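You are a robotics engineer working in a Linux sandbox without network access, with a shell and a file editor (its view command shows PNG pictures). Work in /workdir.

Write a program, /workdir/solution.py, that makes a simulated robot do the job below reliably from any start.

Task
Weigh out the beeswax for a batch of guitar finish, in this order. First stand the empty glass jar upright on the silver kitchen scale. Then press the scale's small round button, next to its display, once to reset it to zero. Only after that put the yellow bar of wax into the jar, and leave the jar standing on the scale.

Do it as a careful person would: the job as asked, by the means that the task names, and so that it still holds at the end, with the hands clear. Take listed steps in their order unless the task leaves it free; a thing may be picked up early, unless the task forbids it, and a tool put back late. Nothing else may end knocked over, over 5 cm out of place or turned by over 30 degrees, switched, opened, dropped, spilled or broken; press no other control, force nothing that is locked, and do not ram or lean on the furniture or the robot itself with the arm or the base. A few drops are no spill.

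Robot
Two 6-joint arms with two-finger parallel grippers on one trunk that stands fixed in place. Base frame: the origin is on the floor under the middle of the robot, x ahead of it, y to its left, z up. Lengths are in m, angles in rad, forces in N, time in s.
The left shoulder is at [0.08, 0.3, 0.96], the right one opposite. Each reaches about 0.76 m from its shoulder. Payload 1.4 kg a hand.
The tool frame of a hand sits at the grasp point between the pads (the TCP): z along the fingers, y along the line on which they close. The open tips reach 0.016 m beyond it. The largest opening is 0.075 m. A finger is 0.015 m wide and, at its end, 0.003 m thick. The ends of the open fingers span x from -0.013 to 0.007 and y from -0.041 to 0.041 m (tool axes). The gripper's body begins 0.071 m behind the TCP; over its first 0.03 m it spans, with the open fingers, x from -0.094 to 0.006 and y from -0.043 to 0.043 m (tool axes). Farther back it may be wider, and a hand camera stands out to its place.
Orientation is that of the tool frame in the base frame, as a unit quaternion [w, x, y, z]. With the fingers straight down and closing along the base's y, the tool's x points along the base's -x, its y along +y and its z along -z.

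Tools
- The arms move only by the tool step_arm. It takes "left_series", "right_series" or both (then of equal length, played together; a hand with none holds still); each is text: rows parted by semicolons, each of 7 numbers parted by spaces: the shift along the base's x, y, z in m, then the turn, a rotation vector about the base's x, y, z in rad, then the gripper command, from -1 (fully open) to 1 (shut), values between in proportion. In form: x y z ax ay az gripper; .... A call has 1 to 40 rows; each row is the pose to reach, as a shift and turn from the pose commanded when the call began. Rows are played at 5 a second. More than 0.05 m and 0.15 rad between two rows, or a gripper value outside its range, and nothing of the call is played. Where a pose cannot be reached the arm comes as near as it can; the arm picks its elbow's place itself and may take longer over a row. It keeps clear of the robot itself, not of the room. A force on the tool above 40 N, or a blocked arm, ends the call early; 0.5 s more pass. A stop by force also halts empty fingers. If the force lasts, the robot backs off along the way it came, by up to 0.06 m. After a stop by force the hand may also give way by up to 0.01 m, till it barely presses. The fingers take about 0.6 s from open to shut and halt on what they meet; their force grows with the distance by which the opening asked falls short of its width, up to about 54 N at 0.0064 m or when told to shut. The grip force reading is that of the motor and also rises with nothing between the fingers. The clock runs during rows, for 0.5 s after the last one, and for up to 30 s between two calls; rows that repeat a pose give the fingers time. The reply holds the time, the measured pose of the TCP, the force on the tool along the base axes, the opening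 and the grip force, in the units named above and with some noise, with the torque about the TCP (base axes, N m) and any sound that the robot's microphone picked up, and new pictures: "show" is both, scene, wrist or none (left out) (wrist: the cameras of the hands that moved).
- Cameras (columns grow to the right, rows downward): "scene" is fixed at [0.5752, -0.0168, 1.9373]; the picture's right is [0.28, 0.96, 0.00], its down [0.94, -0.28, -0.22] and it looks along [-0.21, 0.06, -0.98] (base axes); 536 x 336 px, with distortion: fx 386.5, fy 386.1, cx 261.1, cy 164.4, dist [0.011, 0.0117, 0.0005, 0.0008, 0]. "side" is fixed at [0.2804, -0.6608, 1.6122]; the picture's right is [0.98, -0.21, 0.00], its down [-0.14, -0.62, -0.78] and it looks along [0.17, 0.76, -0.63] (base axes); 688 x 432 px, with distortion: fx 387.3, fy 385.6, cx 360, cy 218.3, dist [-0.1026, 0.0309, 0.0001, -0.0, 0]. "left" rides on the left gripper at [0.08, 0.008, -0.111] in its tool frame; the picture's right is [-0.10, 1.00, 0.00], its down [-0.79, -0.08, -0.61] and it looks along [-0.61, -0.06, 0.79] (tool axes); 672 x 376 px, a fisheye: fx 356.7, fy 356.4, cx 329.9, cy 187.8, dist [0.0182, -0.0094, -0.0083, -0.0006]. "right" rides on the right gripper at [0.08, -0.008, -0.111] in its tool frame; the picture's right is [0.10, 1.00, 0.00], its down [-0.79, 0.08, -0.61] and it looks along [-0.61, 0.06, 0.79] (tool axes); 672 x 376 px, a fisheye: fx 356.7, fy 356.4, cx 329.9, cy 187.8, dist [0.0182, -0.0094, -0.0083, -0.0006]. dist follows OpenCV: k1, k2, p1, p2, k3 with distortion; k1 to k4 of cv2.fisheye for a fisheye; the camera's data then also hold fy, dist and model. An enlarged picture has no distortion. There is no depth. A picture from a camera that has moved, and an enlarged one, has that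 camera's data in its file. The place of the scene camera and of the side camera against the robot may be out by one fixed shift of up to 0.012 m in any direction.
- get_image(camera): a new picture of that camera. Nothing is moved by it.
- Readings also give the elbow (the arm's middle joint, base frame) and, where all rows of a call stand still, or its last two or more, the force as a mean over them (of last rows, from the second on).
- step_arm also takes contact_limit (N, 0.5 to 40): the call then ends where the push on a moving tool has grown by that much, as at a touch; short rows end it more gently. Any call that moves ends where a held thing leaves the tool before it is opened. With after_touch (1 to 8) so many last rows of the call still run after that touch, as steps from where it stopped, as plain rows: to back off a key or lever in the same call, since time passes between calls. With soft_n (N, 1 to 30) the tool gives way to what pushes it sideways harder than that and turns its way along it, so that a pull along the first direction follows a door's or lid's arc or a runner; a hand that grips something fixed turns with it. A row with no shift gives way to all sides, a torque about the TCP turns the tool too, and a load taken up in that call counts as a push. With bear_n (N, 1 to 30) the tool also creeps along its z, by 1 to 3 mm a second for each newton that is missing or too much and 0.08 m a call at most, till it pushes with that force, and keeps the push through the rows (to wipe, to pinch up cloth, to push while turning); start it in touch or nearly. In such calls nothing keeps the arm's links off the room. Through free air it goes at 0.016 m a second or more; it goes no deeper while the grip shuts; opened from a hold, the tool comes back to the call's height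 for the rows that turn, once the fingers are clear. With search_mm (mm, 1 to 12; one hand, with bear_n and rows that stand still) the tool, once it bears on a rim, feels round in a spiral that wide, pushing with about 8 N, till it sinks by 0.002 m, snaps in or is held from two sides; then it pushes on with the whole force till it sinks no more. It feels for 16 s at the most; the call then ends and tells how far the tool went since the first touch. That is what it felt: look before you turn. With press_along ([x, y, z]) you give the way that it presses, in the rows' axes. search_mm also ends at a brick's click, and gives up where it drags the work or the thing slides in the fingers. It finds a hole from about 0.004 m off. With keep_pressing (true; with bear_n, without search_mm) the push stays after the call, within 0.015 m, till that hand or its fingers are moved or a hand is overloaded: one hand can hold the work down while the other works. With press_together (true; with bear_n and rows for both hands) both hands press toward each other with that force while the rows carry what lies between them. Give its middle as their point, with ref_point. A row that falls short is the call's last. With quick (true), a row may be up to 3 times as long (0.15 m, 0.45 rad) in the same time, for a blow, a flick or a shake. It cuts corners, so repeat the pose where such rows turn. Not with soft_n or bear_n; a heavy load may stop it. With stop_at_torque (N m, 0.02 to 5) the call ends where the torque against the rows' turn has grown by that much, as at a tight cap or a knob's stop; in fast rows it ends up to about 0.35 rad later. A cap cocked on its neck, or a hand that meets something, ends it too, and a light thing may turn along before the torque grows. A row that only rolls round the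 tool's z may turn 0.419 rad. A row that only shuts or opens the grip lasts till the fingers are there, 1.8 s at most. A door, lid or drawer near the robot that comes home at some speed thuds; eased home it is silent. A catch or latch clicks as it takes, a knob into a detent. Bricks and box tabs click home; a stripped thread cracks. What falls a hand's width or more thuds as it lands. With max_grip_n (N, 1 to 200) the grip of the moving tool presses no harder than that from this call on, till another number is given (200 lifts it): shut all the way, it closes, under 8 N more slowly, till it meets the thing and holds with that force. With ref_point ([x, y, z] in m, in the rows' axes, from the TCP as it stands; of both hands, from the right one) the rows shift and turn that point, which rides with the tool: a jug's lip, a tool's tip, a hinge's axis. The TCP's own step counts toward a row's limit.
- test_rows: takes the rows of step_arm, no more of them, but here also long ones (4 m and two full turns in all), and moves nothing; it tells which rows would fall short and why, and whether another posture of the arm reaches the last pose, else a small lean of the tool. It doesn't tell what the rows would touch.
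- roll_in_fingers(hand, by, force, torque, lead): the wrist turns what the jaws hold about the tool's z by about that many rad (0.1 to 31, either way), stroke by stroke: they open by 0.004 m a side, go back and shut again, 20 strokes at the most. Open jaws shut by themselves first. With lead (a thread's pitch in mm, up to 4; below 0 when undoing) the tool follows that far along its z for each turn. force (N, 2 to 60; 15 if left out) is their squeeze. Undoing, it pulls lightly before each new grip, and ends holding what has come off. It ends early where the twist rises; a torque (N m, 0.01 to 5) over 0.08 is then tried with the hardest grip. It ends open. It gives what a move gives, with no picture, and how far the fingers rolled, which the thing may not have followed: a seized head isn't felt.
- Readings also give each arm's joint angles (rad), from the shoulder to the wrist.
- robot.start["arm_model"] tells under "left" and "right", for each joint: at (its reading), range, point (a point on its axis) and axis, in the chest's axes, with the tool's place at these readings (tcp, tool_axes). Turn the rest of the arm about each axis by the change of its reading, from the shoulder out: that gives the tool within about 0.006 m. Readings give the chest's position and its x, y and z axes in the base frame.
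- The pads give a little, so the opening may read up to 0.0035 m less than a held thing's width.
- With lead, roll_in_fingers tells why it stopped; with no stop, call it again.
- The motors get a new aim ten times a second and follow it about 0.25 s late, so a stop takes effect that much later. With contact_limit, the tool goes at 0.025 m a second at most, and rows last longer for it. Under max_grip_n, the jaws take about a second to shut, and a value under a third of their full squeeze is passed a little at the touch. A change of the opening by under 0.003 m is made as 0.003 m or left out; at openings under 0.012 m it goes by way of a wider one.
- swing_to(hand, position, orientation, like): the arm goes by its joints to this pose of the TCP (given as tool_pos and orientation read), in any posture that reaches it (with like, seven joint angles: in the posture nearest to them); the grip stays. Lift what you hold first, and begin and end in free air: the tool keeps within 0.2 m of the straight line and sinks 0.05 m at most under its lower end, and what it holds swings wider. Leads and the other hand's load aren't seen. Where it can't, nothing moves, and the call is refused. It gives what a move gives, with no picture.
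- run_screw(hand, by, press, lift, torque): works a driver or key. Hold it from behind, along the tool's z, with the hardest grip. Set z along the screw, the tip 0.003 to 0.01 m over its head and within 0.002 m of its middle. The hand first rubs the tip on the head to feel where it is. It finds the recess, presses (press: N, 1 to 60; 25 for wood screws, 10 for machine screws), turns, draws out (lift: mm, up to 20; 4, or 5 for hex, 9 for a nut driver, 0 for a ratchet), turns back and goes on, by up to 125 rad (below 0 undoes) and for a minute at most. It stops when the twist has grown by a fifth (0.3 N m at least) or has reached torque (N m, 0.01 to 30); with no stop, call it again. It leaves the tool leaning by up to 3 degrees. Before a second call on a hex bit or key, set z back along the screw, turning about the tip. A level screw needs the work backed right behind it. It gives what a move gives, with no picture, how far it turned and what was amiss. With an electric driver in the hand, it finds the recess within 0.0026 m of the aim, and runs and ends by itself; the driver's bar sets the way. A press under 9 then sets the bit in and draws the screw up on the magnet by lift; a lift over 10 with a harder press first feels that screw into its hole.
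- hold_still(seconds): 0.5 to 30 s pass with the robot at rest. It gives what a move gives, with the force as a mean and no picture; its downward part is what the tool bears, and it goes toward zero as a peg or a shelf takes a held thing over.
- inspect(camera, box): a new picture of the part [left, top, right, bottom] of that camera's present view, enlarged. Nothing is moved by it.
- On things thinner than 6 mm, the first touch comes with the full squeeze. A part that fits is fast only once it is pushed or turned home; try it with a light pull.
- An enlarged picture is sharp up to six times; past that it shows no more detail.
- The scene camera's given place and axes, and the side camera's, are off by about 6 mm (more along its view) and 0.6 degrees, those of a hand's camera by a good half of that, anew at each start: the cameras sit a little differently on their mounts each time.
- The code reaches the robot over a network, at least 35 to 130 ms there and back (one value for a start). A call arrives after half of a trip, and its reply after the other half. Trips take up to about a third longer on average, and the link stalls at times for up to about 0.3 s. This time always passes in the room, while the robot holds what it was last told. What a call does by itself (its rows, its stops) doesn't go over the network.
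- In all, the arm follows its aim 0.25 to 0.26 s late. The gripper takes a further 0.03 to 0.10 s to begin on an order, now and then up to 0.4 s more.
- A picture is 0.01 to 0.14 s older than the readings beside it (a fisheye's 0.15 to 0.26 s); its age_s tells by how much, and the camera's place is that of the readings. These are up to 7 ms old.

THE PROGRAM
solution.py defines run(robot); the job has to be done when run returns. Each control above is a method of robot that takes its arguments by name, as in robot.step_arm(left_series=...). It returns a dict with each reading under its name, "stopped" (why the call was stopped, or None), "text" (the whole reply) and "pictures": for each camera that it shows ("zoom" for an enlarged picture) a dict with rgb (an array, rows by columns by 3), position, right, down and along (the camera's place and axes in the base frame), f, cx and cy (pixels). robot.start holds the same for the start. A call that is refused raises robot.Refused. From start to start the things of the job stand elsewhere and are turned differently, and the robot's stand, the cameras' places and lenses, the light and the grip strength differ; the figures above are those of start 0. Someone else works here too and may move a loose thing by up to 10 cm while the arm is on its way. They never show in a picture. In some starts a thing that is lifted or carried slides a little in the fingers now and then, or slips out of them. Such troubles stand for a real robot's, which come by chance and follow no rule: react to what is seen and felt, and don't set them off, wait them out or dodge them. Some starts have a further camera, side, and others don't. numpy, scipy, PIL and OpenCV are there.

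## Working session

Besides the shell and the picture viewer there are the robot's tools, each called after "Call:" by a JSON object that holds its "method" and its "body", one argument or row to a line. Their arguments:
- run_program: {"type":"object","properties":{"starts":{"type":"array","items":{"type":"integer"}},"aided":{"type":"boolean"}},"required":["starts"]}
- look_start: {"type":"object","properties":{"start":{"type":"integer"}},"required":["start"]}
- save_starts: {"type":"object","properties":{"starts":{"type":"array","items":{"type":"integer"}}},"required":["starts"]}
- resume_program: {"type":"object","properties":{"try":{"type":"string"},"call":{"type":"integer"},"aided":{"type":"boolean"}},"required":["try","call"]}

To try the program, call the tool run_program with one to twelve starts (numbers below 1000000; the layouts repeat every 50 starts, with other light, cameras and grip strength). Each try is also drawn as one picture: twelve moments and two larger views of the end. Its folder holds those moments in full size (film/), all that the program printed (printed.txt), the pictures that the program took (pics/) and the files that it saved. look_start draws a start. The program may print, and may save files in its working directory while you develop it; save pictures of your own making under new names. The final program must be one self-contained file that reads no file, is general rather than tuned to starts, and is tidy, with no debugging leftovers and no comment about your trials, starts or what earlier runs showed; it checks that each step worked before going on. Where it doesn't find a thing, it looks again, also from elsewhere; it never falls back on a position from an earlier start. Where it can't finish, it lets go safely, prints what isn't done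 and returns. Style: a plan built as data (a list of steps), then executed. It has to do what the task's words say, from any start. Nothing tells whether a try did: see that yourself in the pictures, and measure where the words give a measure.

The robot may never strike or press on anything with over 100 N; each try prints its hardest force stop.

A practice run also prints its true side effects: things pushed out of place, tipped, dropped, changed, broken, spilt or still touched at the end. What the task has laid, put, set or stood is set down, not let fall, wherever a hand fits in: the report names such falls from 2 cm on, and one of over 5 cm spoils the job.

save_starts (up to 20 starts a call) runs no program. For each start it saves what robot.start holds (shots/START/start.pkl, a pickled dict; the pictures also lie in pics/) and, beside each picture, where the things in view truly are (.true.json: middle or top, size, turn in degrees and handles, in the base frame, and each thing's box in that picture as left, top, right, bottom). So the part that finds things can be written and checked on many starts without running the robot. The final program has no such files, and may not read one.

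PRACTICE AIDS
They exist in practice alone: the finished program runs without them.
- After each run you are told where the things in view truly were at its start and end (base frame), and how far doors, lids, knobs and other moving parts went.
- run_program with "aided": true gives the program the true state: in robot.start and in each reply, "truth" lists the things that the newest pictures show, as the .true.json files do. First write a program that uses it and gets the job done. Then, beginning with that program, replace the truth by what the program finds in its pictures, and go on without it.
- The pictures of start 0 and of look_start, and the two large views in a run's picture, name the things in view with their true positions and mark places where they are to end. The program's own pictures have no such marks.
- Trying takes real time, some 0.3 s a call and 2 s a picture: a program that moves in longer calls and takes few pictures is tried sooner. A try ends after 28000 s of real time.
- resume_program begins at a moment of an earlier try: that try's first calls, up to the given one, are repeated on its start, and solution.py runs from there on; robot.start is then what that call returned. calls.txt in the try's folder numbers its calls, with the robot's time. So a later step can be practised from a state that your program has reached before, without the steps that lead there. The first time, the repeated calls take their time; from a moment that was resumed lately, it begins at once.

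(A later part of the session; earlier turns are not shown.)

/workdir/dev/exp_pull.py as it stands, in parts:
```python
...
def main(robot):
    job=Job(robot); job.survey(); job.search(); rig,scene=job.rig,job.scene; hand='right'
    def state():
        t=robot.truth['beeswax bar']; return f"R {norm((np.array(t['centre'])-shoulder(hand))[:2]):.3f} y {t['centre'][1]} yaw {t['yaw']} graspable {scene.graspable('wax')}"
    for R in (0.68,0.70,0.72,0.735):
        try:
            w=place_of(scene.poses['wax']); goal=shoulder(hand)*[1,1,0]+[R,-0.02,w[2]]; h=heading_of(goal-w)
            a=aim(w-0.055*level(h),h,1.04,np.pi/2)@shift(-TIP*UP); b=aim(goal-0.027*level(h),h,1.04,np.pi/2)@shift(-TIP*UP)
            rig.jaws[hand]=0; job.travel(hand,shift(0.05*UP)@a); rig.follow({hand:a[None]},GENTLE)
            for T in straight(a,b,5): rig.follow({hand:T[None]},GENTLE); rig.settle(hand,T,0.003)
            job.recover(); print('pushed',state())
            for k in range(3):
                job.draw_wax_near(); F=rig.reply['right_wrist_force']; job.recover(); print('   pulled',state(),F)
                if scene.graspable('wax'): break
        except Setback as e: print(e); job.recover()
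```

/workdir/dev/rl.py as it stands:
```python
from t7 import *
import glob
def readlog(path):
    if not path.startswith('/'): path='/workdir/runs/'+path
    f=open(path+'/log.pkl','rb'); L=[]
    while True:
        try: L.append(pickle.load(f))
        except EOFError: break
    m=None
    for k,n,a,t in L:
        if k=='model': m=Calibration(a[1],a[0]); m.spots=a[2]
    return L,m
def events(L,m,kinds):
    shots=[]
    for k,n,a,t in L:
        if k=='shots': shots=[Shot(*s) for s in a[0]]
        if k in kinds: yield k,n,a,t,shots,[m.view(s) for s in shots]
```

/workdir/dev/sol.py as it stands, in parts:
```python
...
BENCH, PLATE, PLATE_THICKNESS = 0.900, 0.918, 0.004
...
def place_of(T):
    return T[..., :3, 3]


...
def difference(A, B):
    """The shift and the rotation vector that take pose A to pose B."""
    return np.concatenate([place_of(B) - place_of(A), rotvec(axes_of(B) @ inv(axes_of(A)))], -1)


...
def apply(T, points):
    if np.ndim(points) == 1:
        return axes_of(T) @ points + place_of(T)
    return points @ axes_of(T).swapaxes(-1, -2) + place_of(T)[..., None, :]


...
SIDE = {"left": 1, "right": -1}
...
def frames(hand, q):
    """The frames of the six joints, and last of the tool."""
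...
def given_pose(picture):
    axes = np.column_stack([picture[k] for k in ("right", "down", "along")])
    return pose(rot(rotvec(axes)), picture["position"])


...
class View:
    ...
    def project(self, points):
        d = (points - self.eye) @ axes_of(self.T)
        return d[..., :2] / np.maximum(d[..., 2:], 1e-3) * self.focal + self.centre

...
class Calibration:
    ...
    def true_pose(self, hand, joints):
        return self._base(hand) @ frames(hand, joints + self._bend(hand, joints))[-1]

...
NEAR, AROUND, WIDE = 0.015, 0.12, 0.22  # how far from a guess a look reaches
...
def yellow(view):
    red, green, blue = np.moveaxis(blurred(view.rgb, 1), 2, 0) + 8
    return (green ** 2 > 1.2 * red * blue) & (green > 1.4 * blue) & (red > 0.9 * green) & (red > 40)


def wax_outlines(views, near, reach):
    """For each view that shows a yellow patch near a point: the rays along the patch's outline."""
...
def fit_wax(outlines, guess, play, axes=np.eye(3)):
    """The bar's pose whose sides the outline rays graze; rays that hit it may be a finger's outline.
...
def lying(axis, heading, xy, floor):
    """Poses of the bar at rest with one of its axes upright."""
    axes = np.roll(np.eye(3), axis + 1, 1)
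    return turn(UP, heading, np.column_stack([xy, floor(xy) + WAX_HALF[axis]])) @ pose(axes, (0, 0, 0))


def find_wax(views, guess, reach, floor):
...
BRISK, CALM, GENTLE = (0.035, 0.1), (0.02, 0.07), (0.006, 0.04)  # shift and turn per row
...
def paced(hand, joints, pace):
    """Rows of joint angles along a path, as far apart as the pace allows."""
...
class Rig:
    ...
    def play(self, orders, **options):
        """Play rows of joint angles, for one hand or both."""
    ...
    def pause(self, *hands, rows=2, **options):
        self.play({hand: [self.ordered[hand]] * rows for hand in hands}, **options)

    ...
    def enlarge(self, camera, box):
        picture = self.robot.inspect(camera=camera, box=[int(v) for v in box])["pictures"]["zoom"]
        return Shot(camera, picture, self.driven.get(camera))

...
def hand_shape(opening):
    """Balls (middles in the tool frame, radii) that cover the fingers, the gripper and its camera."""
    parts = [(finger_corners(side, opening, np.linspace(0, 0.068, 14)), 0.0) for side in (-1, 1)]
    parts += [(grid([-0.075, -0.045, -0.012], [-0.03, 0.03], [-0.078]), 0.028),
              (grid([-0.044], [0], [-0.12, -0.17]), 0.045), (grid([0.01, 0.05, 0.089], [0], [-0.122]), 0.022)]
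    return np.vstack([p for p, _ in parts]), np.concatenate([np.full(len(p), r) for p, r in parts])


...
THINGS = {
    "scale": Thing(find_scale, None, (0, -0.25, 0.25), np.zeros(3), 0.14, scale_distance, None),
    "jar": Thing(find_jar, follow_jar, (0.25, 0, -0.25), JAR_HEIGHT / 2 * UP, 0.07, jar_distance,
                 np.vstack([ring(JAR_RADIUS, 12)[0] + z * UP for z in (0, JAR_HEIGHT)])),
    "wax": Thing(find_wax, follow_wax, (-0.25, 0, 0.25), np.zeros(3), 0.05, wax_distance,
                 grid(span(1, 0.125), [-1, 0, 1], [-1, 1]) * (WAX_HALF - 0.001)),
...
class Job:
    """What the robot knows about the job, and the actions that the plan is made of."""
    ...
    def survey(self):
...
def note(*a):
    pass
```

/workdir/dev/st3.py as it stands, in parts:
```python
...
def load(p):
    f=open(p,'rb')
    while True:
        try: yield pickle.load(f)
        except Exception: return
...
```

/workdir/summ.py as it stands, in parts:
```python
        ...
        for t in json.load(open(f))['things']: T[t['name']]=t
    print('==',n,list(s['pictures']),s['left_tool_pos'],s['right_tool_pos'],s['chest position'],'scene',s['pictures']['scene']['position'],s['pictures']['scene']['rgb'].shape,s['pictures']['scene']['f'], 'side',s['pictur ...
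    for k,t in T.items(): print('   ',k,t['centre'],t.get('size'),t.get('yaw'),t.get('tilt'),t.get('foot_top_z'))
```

View /tmp/t.png

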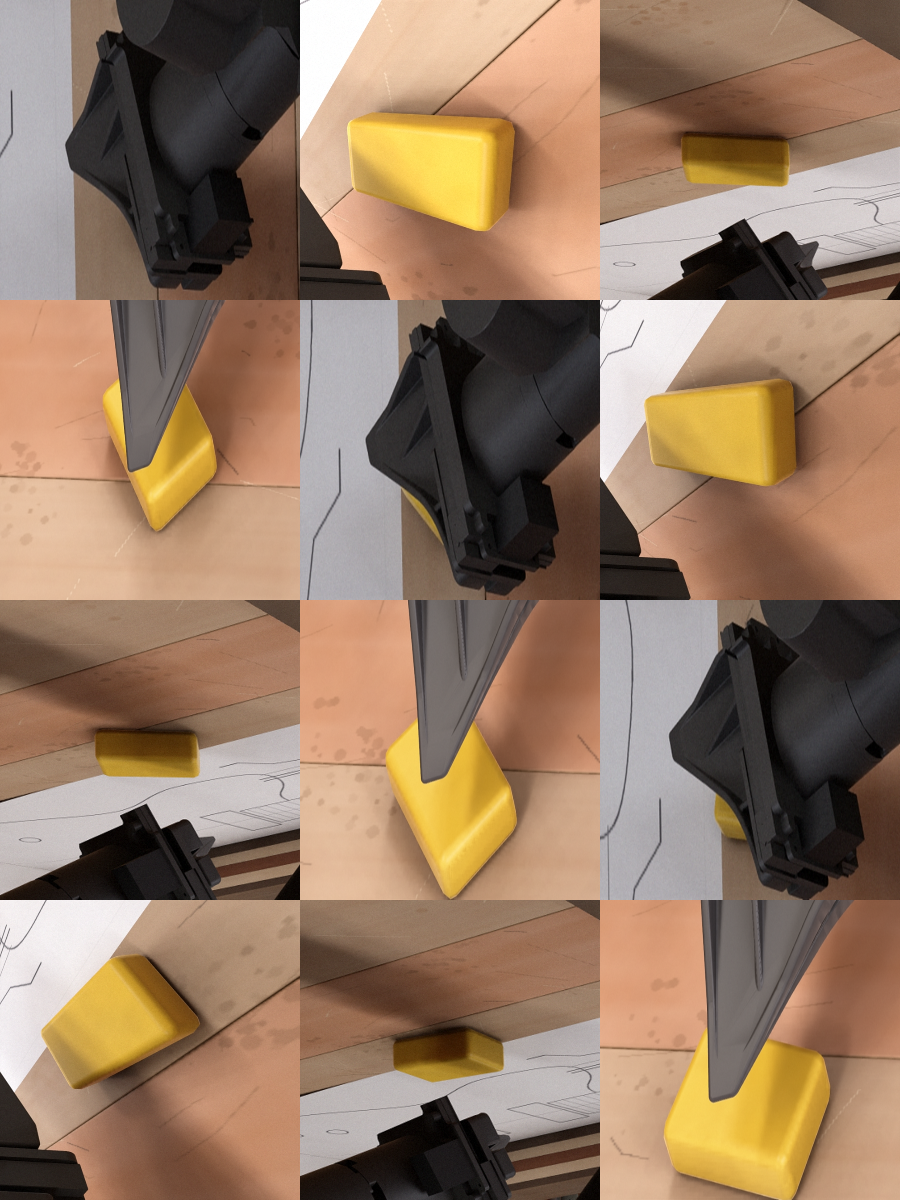

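```bash
cd /workdir/dev; grep -n "^\[1[12][0-9]\]" ../runs/027_start13/log.txt | cut -c1-200; grep -h "spot wax" ../runs/027_start2[89]/log.txt | cut -c1-160;  python - <<'E'
from rl import *
import sol
L,m=readlog('027_start13'); ims=[]
for k,n,a,t,shots,views in events(L,m,('spot',)):
    if a[0]=='wax' and not a[4] and a[2]<0.02:
        guess=a[1]
        for s,v in zip(shots,views):
            T,ok=find_wax([v],guess,NEAR,lambda xy: np.full(len(xy),BENCH)); print(n,s.camera,ok,(difference(guess,T)*([1000]*3+[57.3]*3)).round(1))
            im=np.ascontiguousarray(s.picture['rgb'][...,::-1]); im[yellow(v)]//=2
            for p in v.project(apply(guess,THINGS['wax'].surface)): cv2.circle(im,tuple(int(x) for x in p),3,(255,0,0),-1)
            ims.append(cv2.resize(im,(300,300)))
cv2.imwrite('/tmp/t.png',np.vstack([np.hstack(ims[i:i+4]) for i in range(0,len(ims),4)]))
E
```

```text
81:[110] shots scene right left side
82:[110] wax [ 0.731 -0.29   0.912] 46.889 0.7 1
83:[110] wax [ 0.743 -0.292  0.906] 29.034 0.875 1
84:[110] spot wax 0.015 ok at [ 742.7 -291.6  905.7] moved [116.5  55.6  -6.8  -4.8   2.1  -5.1] up 5.3 | err [16.7 -3.6 -6.3] tilt 0 foot [0.9, 0.925]
85:[114] shots scene right left side
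86:[114] inside []
87:[114] route [14. 14. 14. 14. 14. 14. 14. 14.]
88:[115] call t=117.4 r n16 [ 769.6 -277.6 1000.1] dq[ -2.8 -15.4  10.8  -2.7   2.5  -1. ] F[-16.5  -0.6  -2.7] w0.0 g44.7   
89:[115] settle [ 1.1  3.9 -6.1  0.1  0.4  0.4]
90:[116] call t=118.3 r n1 [ 770.8 -275.7 1000.2] dq[ -2.8 -17.2   5.7  -3.2   5.6  -0.6] F[-3.9 -0.1  0.1] w0.0 g43.9   
91:[116] settle [-0.2  2.  -6.1  0.1  0.6  0.3]
92:[117] call t=119.1 r n1 [ 771.1 -275.   997.8] dq[ -3.5 -18.2   5.1  -5.3   6.    0.5] F[-12.1  -1.2   0.1] w0.0 g44.2   
93:[117] settle [-0.5  1.3 -3.8  0.   0.4  0.2]
94:[121] shots scene right left side
95:[121] wax [ 0.732 -0.293  0.912] 390.851 0.625 3
96:[121] wax [ 0.733 -0.294  0.912] 371.944 0.45 3
97:[121] spot wax 0.015 NO at [ 732.8 -293.6  912.4] moved [-9.9 -2.   6.6  3.  -5.9 11.3] up 4.5 | err [ 6.8 -5.6  0.4] tilt 0 foot [0.9, 0.925]
98:[125] shots scene right left side
99:[125] wax [ 0.731 -0.292  0.912] 381.961 0.638 3
100:[125] wax [ 0.731 -0.292  0.912] 361.138 0.662 3
101:[125] spot wax 0.12 NO at [ 731.3 -292.2  911.9] moved [-11.4  -0.6   6.1   7.3  -3.5  15.4] up 2.9 | err [ 5.3 -4.2 -0.1] tilt 0 foot [0.9, 0.925]
102:[126] call t=132.2 r n20 [ 758.3 -277.9 1086.9] dq[-0.3  9.8 13.7 -5.1  0.3  1.6] F[14.6  0.   2.6] w0.0 g44.6   
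103:[126] route [14. 14. 14. 14. 14. 14. 14. 14.]
104:[127] call t=136.1 r n16 [ 259.1 -280.4 1178.3] dq[ 18.1  -5.1  12.2 -12.1  19.    5. ] F[0.2 0.3 0.9] w0.0 g44.5   
105:[127] settle [-0.9 -0.8  1.8  0.6  0.1 -0.2]
106:[128] call t=137.0 r n1 [ 259.  -281.6 1178.4] dq[  7.6  -6.7  13.5 -12.7  13.5   3.7] F[-0.4  2.8 -4.6] w0.0 g44.2 swing  
[81] spot wax 0.22 ok at [ 649.5 -286.3  912.5] moved [ 99.5 -36.3  12.5  -0.    0.  -89.7] up 0.0 | err [ 1.5 -0.3  0.5] tilt 0 foot [0.9, 0.925]
[85] spot wax 0.015 ok at [ 649.1 -286.5  912.5] moved [-0.4 -0.2  0.  -0.  -0.   0.2] up 0.0 | err [ 1.1 -0.5  0.5] tilt 0 foot [0.9, 0.925]
[110] spot wax 0.015 ok at [ 741.  -306.1  912.5] moved [ 91.9 -19.6  -0.    0.    0.  -19.6] up 0.0 | err [3.  3.9 0.5] tilt 0 foot [0.9, 0.925]
[120] spot wax 0.015 ok at [ 743.5 -312.5  912.5] moved [ 2.5 -6.4 -0.  -0.  -0.  -3.5] up 0.0 | err [ 5.5 -2.5  0.5] tilt 0 foot [0.9, 0.925]
[136] spot wax 0.015 ok at [ 657.7 -286.8  912.5] moved [-85.7  25.6   0.    0.    0.    2. ] up 0.0 | err [ 1.7 -0.8  0.5] tilt 0 foot [0.9, 0.925]
[163] spot wax 0.015 ok at [ 755.  -316.1  912.5] moved [ 97.3 -29.2   0.   -0.    0.    2.4] up 0.0 | err [0.  1.9 0.5] tilt 0 foot [0.9, 0.925]
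[173] spot wax 0.015 ok at [ 757.5 -319.2  912.5] moved [ 2.5 -3.1 -0.   0.  -0.  -0.7] up 0.0 | err [ 2.5 -1.2  0.5] tilt 0 foot [0.9, 0.925]
[189] spot wax 0.015 ok at [ 675.6 -292.2  912.5] moved [-81.9  27.    0.    0.   -0.    0. ] up 0.0 | err [ 0.6 -0.2  0.5] tilt 0 foot [0.9, 0.925]
[219] spot wax 0.015 ok at [ 779.1 -324.   912.5] moved [103.5 -31.8   0.   -0.    0.   17.9] up 0.0 | err [ 2.1 -0.   0.5] tilt 0 foot [0.9, 0.925]
[229] spot wax 0.015 ok at [ 779.9 -326.2  912.5] moved [ 0.8 -2.1 -0.   0.  -0.   2.5] up 0.0 | err [ 2.9 -2.2  0.5] tilt 0 foot [0.9, 0.925]
[245] spot wax 0.015 ok at [ 703.4 -299.3  912.5] moved [-76.4  26.9   0.   -0.    0.   -1.5] up 0.0 | err [ 1.4 -0.3  0.5] tilt 0 foot [0.9, 0.925]
[274] spot wax 0.015 ok at [ 790.8 -320.   912.5] moved [ 87.3 -20.8   0.   -0.   -0.  -13.7] up 0.0 | err [ 0.8 -1.  -0.5] tilt 0 foot [0.9, 0.925]
[284] spot wax 0.015 ok at [ 792.8 -322.3  912.5] moved [ 2.  -2.3 -0.   0.  -0.   1.2] up 0.0 | err [ 2.8 -3.3 -0.5] tilt 0 foot [0.9, 0.925]
[300] spot wax 0.015 ok at [ 713.7 -296.2  912.5] moved [-79.1  26.1   0.   -0.    0.   -1.4] up 0.0 | err [ 1.7 -1.2  0.5] tilt 0 foot [0.9, 0.925]
[81] spot wax 0.22 ok at [ 623.4 -262.1  912.5] moved [ 73.4 -12.1  12.5   0.    0.  -42.3] up 0.0 | err [-1.6  0.9  0.5] tilt 0 foot [0.9, 0.925]
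[85] spot wax 0.015 ok at [ 623.4 -262.1  912.5] moved [ 0.1 -0.1 -0.  -0.  -0.   0.4] up 0.0 | err [-1.6  0.9  0.5] tilt 0 foot [0.9, 0.925]
[110] spot wax 0.015 ok at [ 744.2 -337.3  912.5] moved [120.8 -75.2  -0.    0.    0.    4.4] up 0.0 | err [ 1.2 -0.3  0.5] tilt 0 foot [0.9, 0.925]
[121] spot wax 0.015 ok at [ 741.6 -336.1  912.5] moved [-2.6  1.3  0.  -0.  -0.   1.7] up 0.0 | err [-1.4  0.9  0.5] tilt 0 foot [0.9, 0.925]
[137] spot wax 0.015 ok at [ 659.4 -302.3  912.5] moved [-82.2  33.7   0.   -0.   -0.   -0. ] up 0.0 | err [-0.6  1.7  0.5] tilt 0 foot [0.9, 0.925]
[168] spot wax 0.015 ok at [ 749.8 -354.2  912.5] moved [ 90.4 -51.9   0.   -0.    0.  -10.1] up 0.0 | err [-0.2  3.8  0.5] tilt 0 foot [0.9, 0.925]
[178] spot wax 0.015 ok at [ 749.1 -355.8  912.5] moved [-0.7 -1.6 -0.   0.   0.   0.4] up 0.0 | err [-0.9  2.2  0.5] tilt 0 foot [0.9, 0.925]
[194] spot wax 0.015 ok at [ 668.8 -321.3  912.5] moved [-80.3  34.5   0.   -0.   -0.   -0.8] up 0.0 | err [-0.2  1.7  0.5] tilt 0 foot [0.9, 0.925]
[224] spot wax 0.015 ok at [ 725.9 -276.4  912.5] moved [57.1 44.9 -0.   0.   0.  15.7] up 0.0 | err [-1.1  1.6  0.5] tilt 0 foot [0.9, 0.925]
[234] spot wax 0.015 ok at [ 725.7 -277.4  912.5] moved [-0.2 -1.  -0.  -0.  -0.   1.2] up 0.0 | err [-1.3  0.6  0.5] tilt 0 foot [0.9, 0.925]
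[250] spot wax 0.015 ok at [ 639.5 -306.6  912.5] moved [-86.1 -29.1   0.    0.   -0.   -1. ] up 0.0 | err [-1.5  3.4  0.5] tilt 0 foot [0.9, 0.925]
[279] spot wax 0.015 ok at [ 719.6 -341.2  912.5] moved [ 80.1 -34.7   0.    0.   -0.   35.6] up 0.0 | err [-1.4  2.8  0.5] tilt 0 foot [0.9, 0.925]
[290] spot wax 0.015 ok at [ 719.  -342.8  912.5] moved [-0.6 -1.6 -0.  -0.  -0.  -3.9] up 0.0 | err [-2.   1.2  0.5] tilt 0 foot [0.9, 0.925]
[306] spot wax 0.015 ok at [ 633.2 -311.9  912.5] moved [-85.8  30.9   0.   -0.    0.    2.7] up 0.0 | err [-1.8 -0.9  0.5] tilt 0 foot [0.9, 0.925]
121 scene False [ 0.  0.  0. -0. -0.  0.]
121 right True [-7.4 -2.4  6.8  4.9 -2.   6.4]
121 left True [-17.3  -2.9   6.8   4.9  -2.    6.6]
121 side False [-15.1   1.7   5.9   4.6  -1.3   7. ]
211 scene False [ 0.  0.  0. -0.  0. -0.]
211 right True [ 6.6 -6.8 -0.   0.  -0.  -0.1]
211 left True [-3.4 -4.6 -0.   0.   0.  -1.4]
211 side True [ 0.2  0.2 -0.  -0.  -0.  -0.3]
270 scene False [-11.2  14.2   0.4   2.4  -0.1  90.1]
270 right True [ 8.5 -5.7 -0.   0.   0.  -1.1]
270 left True [-3.9 -4.1 -0.   0.   0.   0.3]
270 side True [ 0.3 -0.  -0.  -0.   0.  -0. ]
```

View /tmp/t.png

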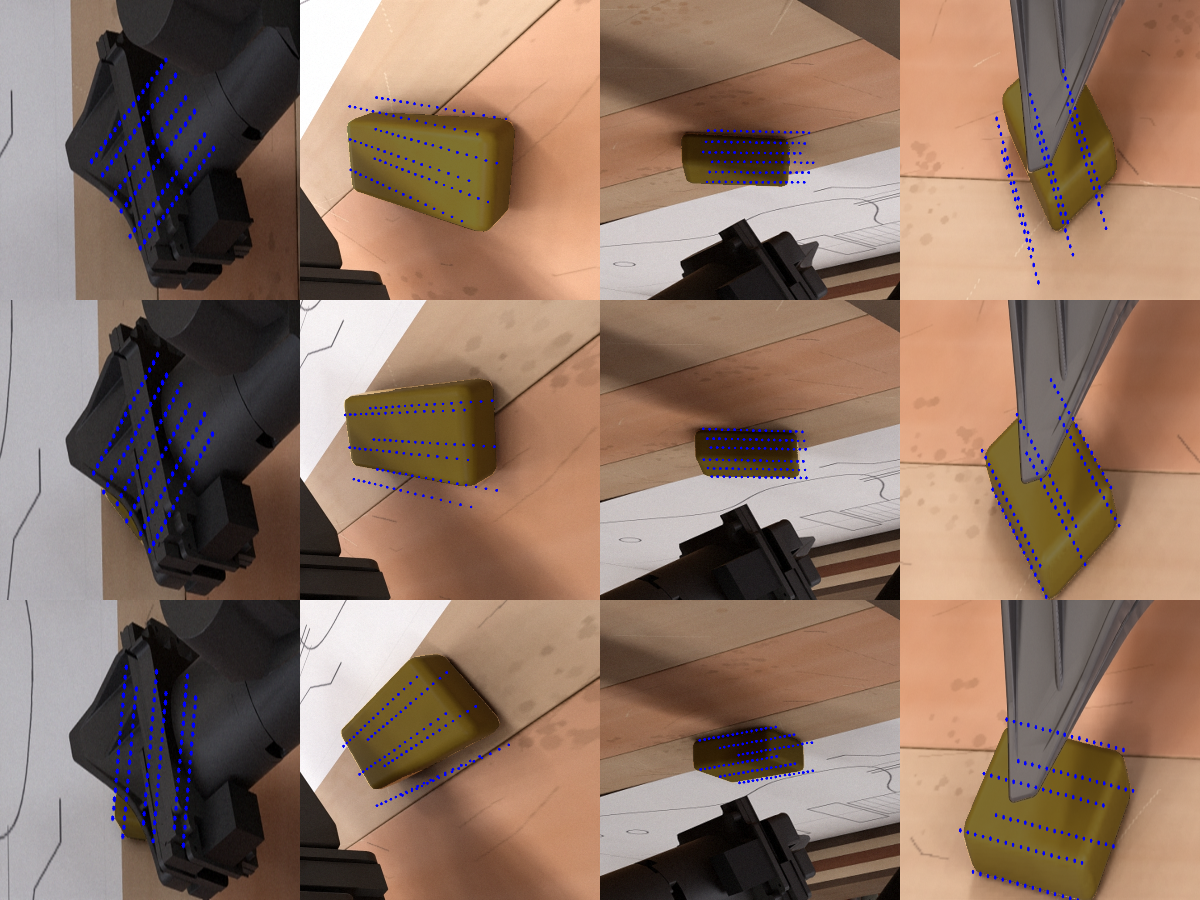

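```bash
cd /workdir/dev; cat > q4.py <<'E'
from rl import *
np.set_printoptions(precision=1,suppress=True,linewidth=200)
for run in sys.argv[1:]:
  L,m=readlog(run); print(run,'right errs',m.errors['right']*1000)
  for k,n,a,t,shots,views in events(L,m,('spot',)):
    if a[0]=='wax' and a[2]<0.02:
        w=t['beeswax bar']
        if w['tilt']!=0: continue
        true=lying(2,np.radians([w['yaw']]),np.array([w['centre'][:2]]),lambda xy: np.full(len(xy),BENCH))[0]
        if norm(place_of(true)-place_of(a[1]))>0.02: continue
        for s,v in zip(shots,views):
            o=wax_outlines([v],place_of(true),NEAR)
            if s.camera=='right' and o and norm(v.eye-place_of(true))<0.22:
                T,c,sh=fit_wax(o,true,[1,1,1,.02,.02,9]); print(n,'q',np.round(s.joints*57.3),(difference(true,T)*([1000]*3+[57.3]*3)).round(1),sh)
E
python q4.py 027_start13 027_start28 027_start29 022_start163 022_start165 020_start115 015_start65 021_start128 024_start153
```

```text
027_start13 right errs [  1.1  -4.2  -3.4  -3.4  -4.6  -3.6  15.9  -4.7  -2.1  -6.3 -19.7  -2.1  -5.    4.5   8.7  52.7 -30.1  10.1]
121 q [  3.  60.  36.  26.  79. -99.] [ 9.4 -7.9  3.6 -0.3  0.1 -0.1] 1.0
211 q [  0.  61.  38.  18.  78. -99.] [  8.1 -10.3   2.5   0.1   0.    0.4] 1.0
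270 q [ -1.  63.  36.  14.  78. -98.] [ 9.9 -9.   3.2  0.  -0.2 -0.5] 1.0
027_start28 right errs [ 1.5  0.1  4.7 -5.6 -1.  -0.8 16.6  1.3 -4.3  4.4 -6.2  1.4  3.5 -9.4  0.9 69.8 30.1 23.9]
120 q [ -2.  60.  36.  26. 101.  98.] [ 9.9 -3.2  1.  -0.2  0.  -0.7] 1.0
173 q [ -3.  63.  33.  23. 102.  97.] [11.2 -4.   0.5 -0.2 -0.2 -0.2] 1.0
229 q [ -3.  64.  35.  14. 102.  97.] [11.6 -5.8 -1.1 -1.2  0.2 -0.8] 0.8875
284 q [ -2.  67.  28.  20. 103.  97.] [13.2 -6.5  0.8 -0.5 -0.2 -1.3] 1.0
027_start29 right errs [  5.8   4.2  -4.8  -5.6   1.1  -0.2  -1.7  -0.6   1.3  -0.4 -22.9  -1.   -2.4   1.8  17.2 -12.2 -15.9  -9. ]
121 q [ -4.  63.  36.  23. 105.  99.] [-2.2  1.5  0.2  0.1  0.1 -0. ] 1.0
178 q [ -5.  64.  34.  21. 105.  99.] [-1.9  3.4 -0.7  0.2  0.1  0.5] 1.0
234 q [  4.  62.  32.  32.  78. -99.] [-2.1 -1.  -0.4  0.1 -0.1 -0.3] 1.0
290 q [ -5.  62.  32.  34. 104. 100.] [-2.5  0.6 -0.3 -0.2  0.1  0.3] 1.0
022_start163 right errs [  5.7   4.2   7.9  -4.4   3.4   1.9  11.7  -2.4  -2.2  -6.9 -18.6  -2.1  -4.9   1.8  11.5  52.4 -30.9  14.4]
216 q [-14.  40.  62.  41.  52. -45.] [-0.9  1.7 -0.6 -0.2  0.2  0.2] 0.75
022_start165 right errs [ -2.    1.7  -0.7   4.2  -1.6   0.2  -1.2  -3.6  -0.9   1.9 -15.4   2.4   6.   -1.2   0.2  -5.2  30.4  86.5]
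219 q [  0.  55.  30.  46.  60. -31.] [ 1.3 -0.6 -0.8 -1.1  1.9 -0.9] 0.675
224 q [  1.  58.  34.  42.  60. -30.] [ 2.2 -1.7 -2.9 -1.3  0.3 -1.2] 0.7125
020_start115 right errs [ -0.1   0.   -2.   -0.1  -4.7  -2.6  -0.5  -2.4  -0.1   4.6 -19.4   3.3   8.3  -0.4  10.9 -14.1  31.3  83.8]
258 q [  0.  55.  30.  45.  60. -31.] [ 2.4  2.6 -0.7 -1.2  1.7 -0.8] 0.675
264 q [  1.  59.  32.  42.  60. -31.] [ 3.   2.1 -1.3 -1.2 -0.4 -1.2] 0.7125
015_start65 right errs [  1.6  -0.3  -3.3  -1.5  -2.1  -0.9  -1.9  -3.4  -0.4   1.1 -17.8   2.4   6.1  -1.7   6.8 -10.6  30.2  80.8]
213 q [  1.  53.  35.  40.  61. -30.] [ 1.4  0.3 -0.3 -2.2  2.2 -1.8] 0.65
219 q [  2.  58.  36.  38.  61. -29.] [ 2.5 -1.1 -0.7 -1.3 -0.6 -3.2] 0.65
021_start128 right errs [ -0.3  -1.6  -2.4  -2.4   1.4   1.4  16.2  -0.2  -4.4   5.6  -4.    1.8   4.5 -15.7   7.6  69.9  30.9  19.9]
219 q [ 1. 50. 29. 60. 89. -1.] [10.2 -3.9  1.4  0.2 -0.4 -0.6] 1.0
225 q [ 1. 45. 52. 43. 89. -1.] [ 1.4 -2.3  0.3  0.1  0.6 -0.6] 1.0
270 q [ 10.  27.  71.  44. 129.  44.] [-0.6 -3.2 -0.9  0.2  0.4 -0.6] 0.7375
275 q [ 10.  27.  82.  33. 129.  43.] [-0.4 -0.7 -0.6 -0.1 -0.2 -0.1] 1.0
024_start153 right errs [ -4.6   0.2   0.5  -1.9   5.3   4.2   9.4   5.4  -1.5   6.1 -23.6   0.2   0.1   5.1  14.4  42.9  36.6 -53.9]
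217 q [ -3.  50.  33.  64.  42. -55.] [ 4.   3.4  5.2 -1.1  0.2  0.5] 0.525
223 q [ -3.  54.  37.  61.  42. -56.] [0.7 2.7 1.3 0.3 0.  0.8] 0.7375
```

```bash
cd /workdir/dev; python - <<'E'
from rl import *
ims=[]
for run,ns in (('027_start13',(211,270)),('027_start28',(173,284)),('021_start128',(219,225))):
  L,m=readlog(run)
  for k,n,a,t,shots,views in events(L,m,('spot',)):
    if n in ns:
        w=t['beeswax bar']; true=lying(2,np.radians([w['yaw']]),np.array([w['centre'][:2]]),lambda xy: np.full(len(xy),BENCH))[0]
        q=[s.joints for s in shots if s.camera=='right'][0]; T=m.true_pose('right',q)
        row=[]
        for s,v in zip(shots,views):
            im=np.ascontiguousarray(s.picture['rgb'][...,::-1])
            for p in v.project(apply(true,THINGS['wax'].surface)): cv2.circle(im,tuple(int(x) for x in p),3,(255,0,0),-1)
            for p in v.project(apply(T,hand_shape(0 if run<'028' and run>'022' else .075)[0][:-11])): cv2.circle(im,tuple(int(x) for x in p),3,(0,0,255),-1)
            row.append(cv2.resize(im,(250,250)))
            if s.camera=='right': print(run,n,{k:(np.round(v,3) if k!='rgb' else v.shape) for k,v in s.picture.items() if k in('rgb','f','cx','cy','age_s')},'dir in cam',apply(inv(v.T),place_of(true)).round(3))
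        while len(row)<4: row.append(row[0]*0)
        ims.append(np.vstack(row))
cv2.imwrite('/tmp/t.png',np.hstack(ims))
E
```

```text
027_start13 211 {'f': np.float64(608.4), 'cx': np.float64(-75.8), 'cy': np.float64(315.6), 'age_s': np.float64(0.221), 'rgb': (672, 672, 3)} dir in cam [0.1 0.  0.2]
027_start13 270 {'f': np.float64(591.9), 'cx': np.float64(-73.6), 'cy': np.float64(306.1), 'age_s': np.float64(0.208), 'rgb': (672, 672, 3)} dir in cam [0.1 0.  0.1]
027_start28 173 {'f': np.float64(480.3), 'cx': np.float64(746.5), 'cy': np.float64(433.1), 'age_s': np.float64(0.179), 'rgb': (672, 672, 3)} dir in cam [-0.1 -0.   0.1]
027_start28 284 {'f': np.float64(562.5), 'cx': np.float64(701.7), 'cy': np.float64(468.1), 'age_s': np.float64(0.167), 'rgb': (672, 672, 3)} dir in cam [-0.1 -0.   0.1]
021_start128 219 {'f': np.float64(924.5), 'cx': np.float64(305.0), 'cy': np.float64(694.0), 'age_s': np.float64(0.233), 'rgb': (672, 672, 3)} dir in cam [ 0.  -0.1  0.2]
021_start128 225 {'f': np.float64(774.5), 'cx': np.float64(334.1), 'cy': np.float64(522.9), 'age_s': np.float64(0.228), 'rgb': (672, 672, 3)} dir in cam [ 0.  -0.   0.2]
```

View /tmp/t.png

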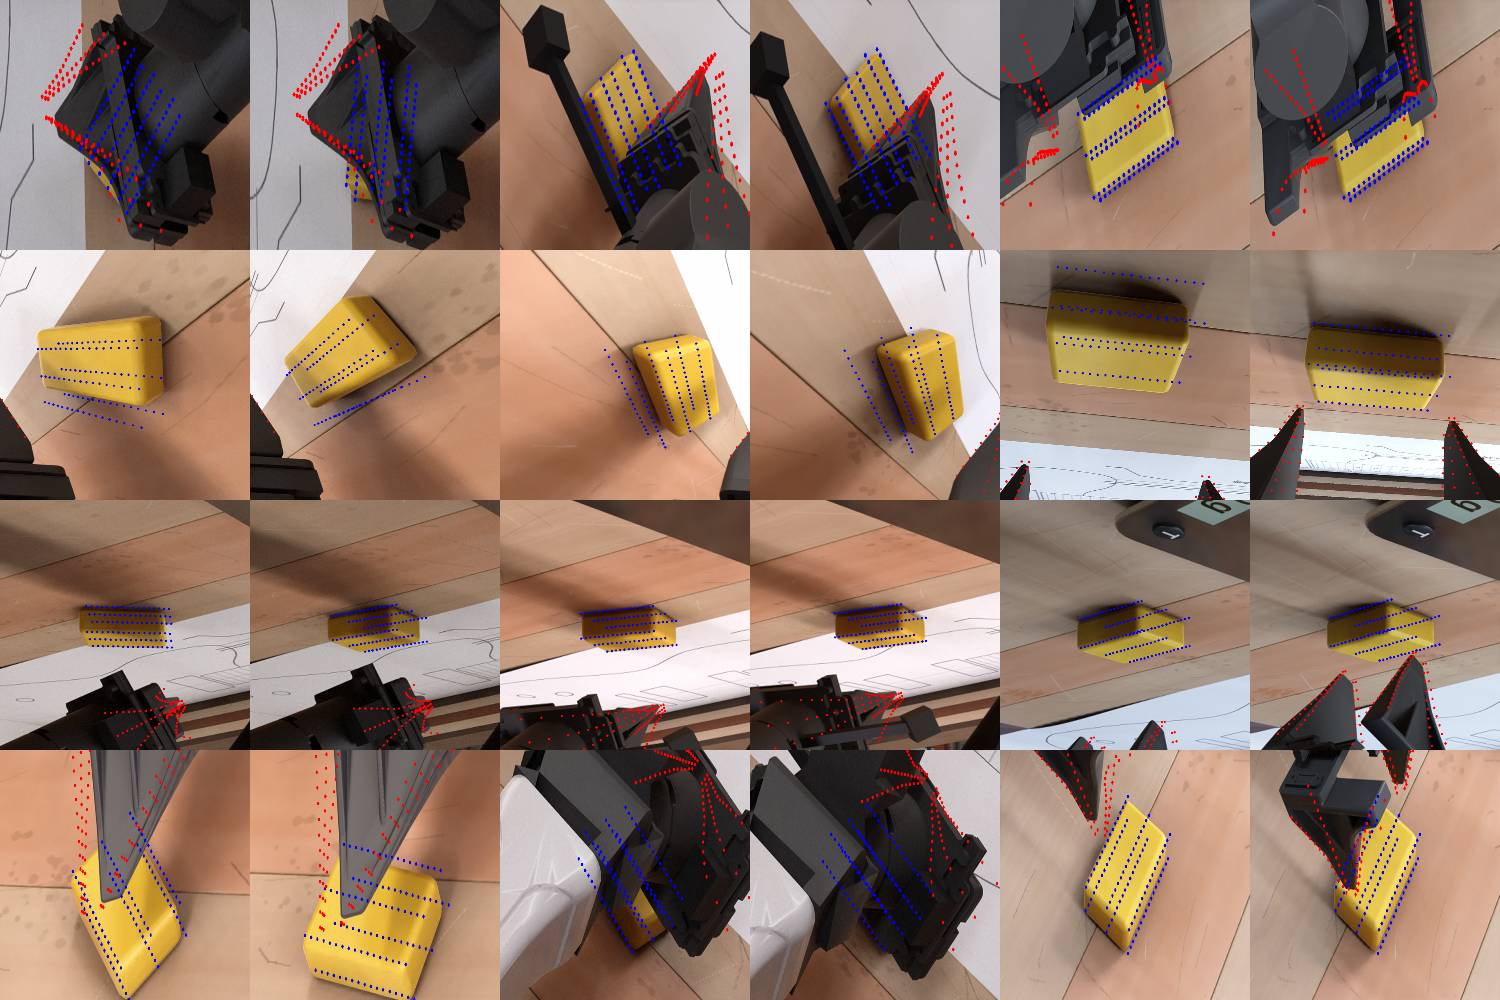

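```bash
cd /workdir/dev; python - <<'E'
from rl import *
np.set_printoptions(precision=1,suppress=True,linewidth=200)
for run,ns in (('027_start13',(211,270)),('027_start28',(173,284)),('021_start128',(219,225)),('027_start29',(178,))):
  L,m=readlog(run)
  for k,n,a,t,shots,views in events(L,m,('spot','call')):
    if k=='call': last=a[0]; continue
    if n in ns:
        s=[s for s in shots if s.camera=='right'][0]
        print(run,n,'cam moved',difference(frames('right',s.joints)[-1]@m.mounts['right'],given_pose(s.picture))*1000,'| q solved - read',(s.joints-np.delete(last['right_joint angles'],2))*1000, last.get('chest position'),last['right_wrist_force'])
        print(last['text'][:600].replace('\n',' | '))
E
grep -n "^\[2[12][0-9]\]" ../runs/021_start128/log.txt | cut -c1-200
```

```text
027_start13 211 cam moved [ 0.1  1.2  0.9  1.4 -0.8  1.6] | q solved - read [-2.5 -2.5  5.6 -4.8  0.4  0.1] [0.0, -0.0, 0.9599] [-15.8, 0.0, -2.5]
clock: 211.2 | left_tool_pos: [0.2652, 0.2837, 1.163] | left_orientation: [0.364, 0.167, 0.914, -0.068] | left_wrist_force: [0.0, 1.7, -1.6] | left_ft_torque: [0.02, -0.06, -0.03] | left_grip_width: 0.075 | left_finger_force: 0.0 | left_joint angles: [-0.103, -0.473, 0.0, 1.515, 1.396, 1.257, -0.347] | left_elbow: [-0.0399, 0.2899, 1.1951] | right_tool_pos: [0.7843, -0.3024, 1.0053] | right_orientation: [-0.407, 0.68, -0.509, 0.336] | right_wrist_force: [-15.8, 0.0, -2.5] | right_ft_torque: [0.02, -0.13, -0.1] | right_grip_width: 0.0 | right_finger_force: 44.9 | right_joint angles: [0.009, 1.066, 0.0, 0.653, 0.323, 1.365, 
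027_start13 270 cam moved [-0.2  1.7  0.2 -0.1 -0.3  1.5] | q solved - read [-2.2 -1.6  0.8 -0.4 -0.7  0.5] [0.0, -0.0, 0.9599] [-2.7, 0.0, 0.6]
clock: 270.0 | left_tool_pos: [0.2652, 0.2837, 1.163] | left_orientation: [0.364, 0.167, 0.914, -0.068] | left_wrist_force: [-0.8, 0.1, -1.2] | left_ft_torque: [-0.03, -0.07, 0.02] | left_grip_width: 0.075 | left_finger_force: 0.1 | left_joint angles: [-0.103, -0.473, 0.0, 1.515, 1.396, 1.257, -0.347] | left_elbow: [-0.0399, 0.2899, 1.1951] | right_tool_pos: [0.7951, -0.3248, 1.0059] | right_orientation: [-0.419, 0.661, -0.508, 0.36] | right_wrist_force: [-2.7, 0.0, 0.6] | right_ft_torque: [-0.03, 0.03, 0.0] | right_grip_width: 0.0 | right_finger_force: 44.0 | right_joint angles: [-0.023, 1.107, 0.0, 0.627, 0.248, 1.361, -
027_start28 173 cam moved [ 0.3  1.5 -0.3 -2.5  2.1 -1.3] | q solved - read [-1.7 -3.   7.2 -3.3 -2.5  0. ] [0.0001, 0.0002, 0.96] [-9.8, -1.3, -1.8]
clock: 173.9 | left_tool_pos: [0.2644, 0.2803, 1.1629] | left_orientation: [0.362, 0.167, 0.916, -0.053] | left_wrist_force: [-0.2, 1.3, -1.9] | left_ft_torque: [-0.07, -0.05, -0.07] | left_grip_width: 0.075 | left_finger_force: 0.0 | left_joint angles: [-0.04, -0.48, 0.0, 1.517, 1.389, 1.323, -0.309] | left_elbow: [-0.042, 0.2959, 1.1938] | right_tool_pos: [0.7819, -0.3275, 1.0042] | right_orientation: [0.409, 0.689, 0.51, 0.312] | right_wrist_force: [-9.8, -1.3, -1.8] | right_ft_torque: [-0.02, -0.08, 0.07] | right_grip_width: 0.0 | right_finger_force: 40.8 | right_joint angles: [-0.051, 1.096, 0.0, 0.567, 0.408, 1.777, 
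027_start28 284 cam moved [-0.   1.4 -0.3 -0.8  2.1  0.2] | q solved - read [-2.8 -3.   4.9 -3.8  0.7 -0.8] [0.0001, 0.0002, 0.96] [4.8, -0.1, 1.3]
clock: 300.6 | left_tool_pos: [0.2644, 0.2803, 1.1629] | left_orientation: [0.362, 0.167, 0.916, -0.053] | left_wrist_force: [-0.3, 0.4, -1.9] | left_ft_torque: [-0.04, -0.04, -0.05] | left_grip_width: 0.075 | left_finger_force: 0.0 | left_joint angles: [-0.04, -0.48, 0.0, 1.517, 1.389, 1.323, -0.309] | left_elbow: [-0.042, 0.2959, 1.1938] | right_tool_pos: [0.796, -0.324, 1.0016] | right_orientation: [0.428, 0.679, 0.498, 0.327] | right_wrist_force: [4.8, -0.1, 1.3] | right_ft_torque: [-0.02, 0.03, 0.04] | right_grip_width: 0.0 | right_finger_force: 41.0 | right_joint angles: [-0.04, 1.168, 0.0, 0.489, 0.36, 1.792, 1.695]
021_start128 219 cam moved [-0.1  1.3 -0.  -0.2 -0.2  0.7] | q solved - read [-2.4  0.1 -0.8  2.1 -0.2 -1.4] [0.0, 0.0001, 0.9601] [3.3, 0.1, 1.2]
clock: 146.2 | left_tool_pos: [0.2676, 0.2832, 1.1598] | left_orientation: [0.36, 0.163, 0.917, -0.051] | left_wrist_force: [0.5, 0.7, -2.2] | left_ft_torque: [0.03, -0.04, 0.03] | left_grip_width: 0.0265 | left_finger_force: 0.0 | left_joint angles: [-0.052, -0.473, 0.0, 1.527, 1.379, 1.325, -0.311] | left_elbow: [-0.04, 0.2951, 1.1949] | right_tool_pos: [0.6365, -0.2842, 1.0211] | right_orientation: [0.348, -0.019, 0.937, 0.011] | right_wrist_force: [3.3, 0.1, 1.2] | right_ft_torque: [0.02, 0.05, 0.06] | right_grip_width: 0.075 | right_finger_force: 0.1 | right_joint angles: [0.023, 0.876, 0.0, 0.515, 1.038, 1.552, -0.01
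021_start128 225 cam moved [-0.3  0.4  0.2 -0.2 -1.4 -1.1] | q solved - read [ 1.2  0.4 -1.8  1.2  1.8 -0.3] [0.0, 0.0001, 0.9601] [-3.2, -0.1, -1.8]
clock: 150.0 | left_tool_pos: [0.2676, 0.2832, 1.1598] | left_orientation: [0.36, 0.163, 0.917, -0.051] | left_wrist_force: [-0.3, 0.7, -0.9] | left_ft_torque: [-0.02, -0.05, 0.01] | left_grip_width: 0.0265 | left_finger_force: 0.1 | left_joint angles: [-0.052, -0.473, 0.0, 1.527, 1.379, 1.325, -0.311] | left_elbow: [-0.04, 0.2951, 1.1949] | right_tool_pos: [0.6379, -0.2844, 0.9685] | right_orientation: [0.346, -0.018, 0.938, 0.009] | right_wrist_force: [-3.2, -0.1, -1.8] | right_ft_torque: [0.0, -0.06, 0.01] | right_grip_width: 0.075 | right_finger_force: 0.0 | right_joint angles: [0.023, 0.777, 0.0, 0.909, 0.749, 1.555, 
027_start29 178 cam moved [ 0.4 -0.2 -1.1  3.1  3.   0.2] | q solved - read [-1.  -4.6 10.8 -6.9 -0.1 -1.8] [0.0001, -0.0, 0.9601] [-16.6, 0.9, -1.1]
clock: 187.8 | left_tool_pos: [0.2619, 0.2799, 1.1723] | left_orientation: [0.389, 0.147, 0.907, -0.061] | left_wrist_force: [0.8, 1.8, -1.9] | left_ft_torque: [0.0, 0.07, -0.11] | left_grip_width: 0.075 | left_finger_force: 0.0 | left_joint angles: [-0.068, -0.513, 0.0, 1.518, 1.365, 1.293, -0.279] | left_elbow: [-0.05, 0.2921, 1.19] | right_tool_pos: [0.7844, -0.3693, 0.9867] | right_orientation: [0.426, 0.715, 0.471, 0.292] | right_wrist_force: [-16.6, 0.9, -1.1] | right_ft_torque: [0.0, -0.07, 0.02] | right_grip_width: 0.0 | right_finger_force: 41.7 | right_joint angles: [-0.094, 1.126, 0.0, 0.581, 0.368, 1.829, 1.73] | 
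197:[213] shots scene right left side
198:[213] display (Counter({'0': 3}),)
199:[213] step stand the wax on end
200:[213] carry right cost 7.7 w 0.07
201:[213] route [   14.    14.    14.    14.    14.    14.    14. -1000.]
202:[214] call t=145.4 r n12 [ 638.  -287.6 1026.8] dq[ -5.7 -17.8  22.7 -19.7  -7.8  -5.1] F[9.3 0.3 3.5] w75.0 g0.0   
203:[214] settle [-0.7  3.4 -3.9 -0.2  0.8 -0.1]
204:[215] call t=146.2 r n1 [ 636.5 -284.2 1021.1] dq[ -3.7 -15.9  27.5 -16.1  -9.3  -7.3] F[3.3 0.1 1.2] w75.0 g0.1   
205:[215] settle [ 0.9  0.1  1.4 -0.1 -0.3 -0.3]
206:[219] shots scene right left side
207:[219] wax [ 0.646 -0.288  0.913] 417.774 1.0 4
208:[219] spot wax 0.015 ok at [ 646.4 -287.5  912.5] moved [ 0.3 -0.6  0.   0.  -0.   0. ] up 0.0 | err [-1.6 -1.5  0.5] tilt 0 foot [0.9, 0.925]
209:[219] route [14. 14. 14. 14. 14. 14. 14. 14.]
210:[220] call t=149.1 r n2 [ 637.1 -282.7  960.1] dq[ 1.7 15.8  3.5 -0.3 -3.8 -3.4] F[13.   0.7  2.8] w75.0 g0.1   
211:[220] settle [ 1.1 -2.3 12.3  0.1 -1.6 -0.3]
212:[221] call t=150.0 r n2 [ 637.9 -284.4  968.5] dq[ 1.7 14.1  4.3 -1.5 -2.3 -4.5] F[-3.2 -0.1 -1.8] w75.0 g0.0   
213:[221] settle [ 0.2 -2.1  4.2  0.1 -0.5 -0.2]
214:[225] shots scene right left side
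215:[225] wax [ 0.648 -0.288  0.913] 298.444 0.988 4
216:[225] spot wax 0.015 ok at [ 647.7 -288.1  912.5] moved [ 1.3 -0.6  0.   0.   0.  -0.8] up 0.0 | err [-0.3 -2.1  0.5] tilt 0 foot [0.9, 0.925]
217:[226] call t=153.2 r n4 [ 641.9 -285.2  954.1] dq[ 1.1 13.8 -9.7 -2.5 -3.5 -7.9] F[2.2 0.3 0.2] w75.0 g0.1   
218:[226] settle [-2.5 -1.9 -1.1  0.2  0.4 -0.4]
219:[227] call t=154.1 r n1 [ 640.7 -286.1  954. ] dq[  1.7   8.7  -0.8 -12.1  -3.4 -10.1] F[-4.4 -0.3 -1.3] w75.0 g0.1   
220:[227] settle [-1.3 -1.9 -1.   0.1  0.5 -0.4]
221:[228] call t=154.8 r n1 [ 640.8 -286.3  954.4] dq[  3.8   5.7   3.5 -20.   -1.2  -7.1] F[3.  0.7 0.3] w75.0 g0.1   
222:[228] settle [-1.4 -1.7 -1.4  0.   0.6 -0.1]
223:[229] call t=155.6 r n1 [ 639.3 -288.   953.7] dq[  2.7   2.2   8.5 -21.2  -0.5  -4.9] F[ 1.1  1.1 -0.5] w75.0 g0.2   
224:[229] settle [ 0.1 -0.  -0.8 -0.   0.2  0.2]
```

```bash
cd /workdir/dev; python - <<'E'
import pickle,glob,numpy as np
np.set_printoptions(precision=0,suppress=True,linewidth=200)
seen={}
for r in sorted(glob.glob('../runs/02[0-9]_*'))[::-1]:
    s=int(r.split('start')[1])%50
    if s in seen: continue
    try: f=open(r+'/log.pkl','rb')
    except: continue
    while True:
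        k,n,a,t=pickle.load(f)
        if k=='model': seen[s]=a[0]; break
for s in sorted(seen): print(s,*[f"{h[0]} {seen[s][h][6:9]*1000} {seen[s][h][15:]*1000}".ljust(42) for h in('left','right')])
E
cat > exp_far.py <<'E'
import sol,numpy as np
from sol import *
def main(robot):
    job=Job(robot); job.survey(); rig=job.rig
    for yaw,bends in ((0.0,(70,55,45,38,32,27,22,17,12,8)),(0.35,(10,15,20,25,30,35,42,50,62))):
        for b in np.radians(bends):
            q2=np.pi/2-0.58-b/2; q3=b+0.24; q=np.array([yaw,q2,q3,2.55-q2-q3,np.pi/2,0])
            rig.play({h:paced(h,np.vstack([rig.ordered[h],q]),BRISK) for h in SIDE}); rig.pause(*SIDE)
            sol.note('shots',[rig.enlarge(h,[115,0,555,300]) for h in SIDE]); sol.note('far',b)
E
cat > ../solution.py <<'E'
import sys; sys.path.insert(0,'/workdir/dev')
import devlog, exp_far
def run(robot): devlog.run(robot, exp_far.main)
E
```

```text
0 l [ 3. -2.  0.] [  6.  42. -20.]           r [-1.  5.  1.] [-10.  35. -29.]          
1 l [12. -2. -4.] [59. -9. 16.]              r [ 8.  0. -6.] [49. -8. 24.]             
2 l [-1.  5. -3.] [  6. -46.  31.]           r [-0.  1. -1.] [16.  5.  4.]             
3 l [-5.  0.  1.] [-15. -19. -16.]           r [ 9.  5. -2.] [ 43.  37. -54.]          
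4 l [ 2.  1. -2.] [ 14. -16.  10.]           r [12. -4. -2.] [48.  4. 70.]             
5 l [12.  4. -4.] [ 81. -19.  38.]           r [-1. -3. -1.] [ -1. -40. -28.]          
6 l [ 8. -4. -3.] [ 40.   2. -13.]           r [-10.  -1.  -1.] [-43.   0. -27.]       
7 l [ 6. -3. -3.] [ 28.  17. -39.]           r [-4.  2. -1.] [-13.   1. -12.]          
8 l [ 3. -1. -1.] [-4. 14.  5.]              r [ 4.  1. -4.] [28. 30. 53.]             
9 l [-4. -3.  0.] [ -1.  28. -70.]           r [ 4. -2. -3.] [ 45. -47. -22.]          
10 l [ 2.  3. -2.] [ -1. -46. -34.]           r [ 8. -1.  2.] [17. 20. 74.]             
11 l [ 6. -2. -5.] [ 38.  27. -20.]           r [-12.  -1.   1.] [-42. -18.   0.]       
13 l [-9. -1.  0.] [-39.  -8.  21.]           r [16. -5. -2.] [ 53. -30.  10.]          
14 l [ 7. -0. -3.] [32.  3. 27.]              r [-3. -1. -3.] [ 3. 18. 17.]             
15 l [9. 3. 0.] [ 13. -39.  -8.]              r [-2. -2. -4.] [-0. 31. 86.]             
16 l [-5.  0.  1.] [-28. -10.  20.]           r [-12.  -1.  -2.] [-42.  12.  17.]       
17 l [ 4.  3. -1.] [  3. -20. -66.]           r [2. 3. 1.] [-12. -12.  -2.]             
18 l [-14.   2.   4.] [-73. -36.  17.]        r [ 4. -0. -1.] [17. 27. 46.]             
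20 l [12.  2. -3.] [49. 13. 79.]              r [ 5.  1. -5.] [ 39. -26. -18.]          
21 l [ 3.  3. -1.] [ 21. -32.   2.]           r [-6. -1.  0.] [-16. -16.  -6.]          
22 l [20.  2. -3.] [ 75. -29. -24.]           r [-6.  0.  1.] [-23. -15. -20.]          
23 l [ 9.  2. -1.] [27. -1. 27.]              r [ 5.  0. -4.] [21.  2. 28.]             
24 l [ 1.  0. -0.] [  0.  17. -17.]           r [ 2. -0. -1.] [14. -1. 25.]             
25 l [ 1. -1.  0.] [ -4. -28. -65.]           r [17.  1. -1.] [54.  9. 22.]             
26 l [-18.   2.   2.] [-84. -35.  14.]        r [-3.  2. -0.] [-11.  19. -32.]          
27 l [13.  8. -1.] [ 60. -45. 111.]           r [-10.  -2.   0.] [-45.  28.  27.]       
28 l [-10.   7.   1.] [-46. -48.  30.]        r [17.  1. -4.] [70. 30. 24.]             
29 l [ 7.  2. -0.] [ 32. -29. -32.]           r [-2. -1.  1.] [-12. -16.  -9.]          
35 l [11. -1. -2.] [43. 47. 34.]              r [-15.   3.  -1.] [-58.   9.  -2.]       
```

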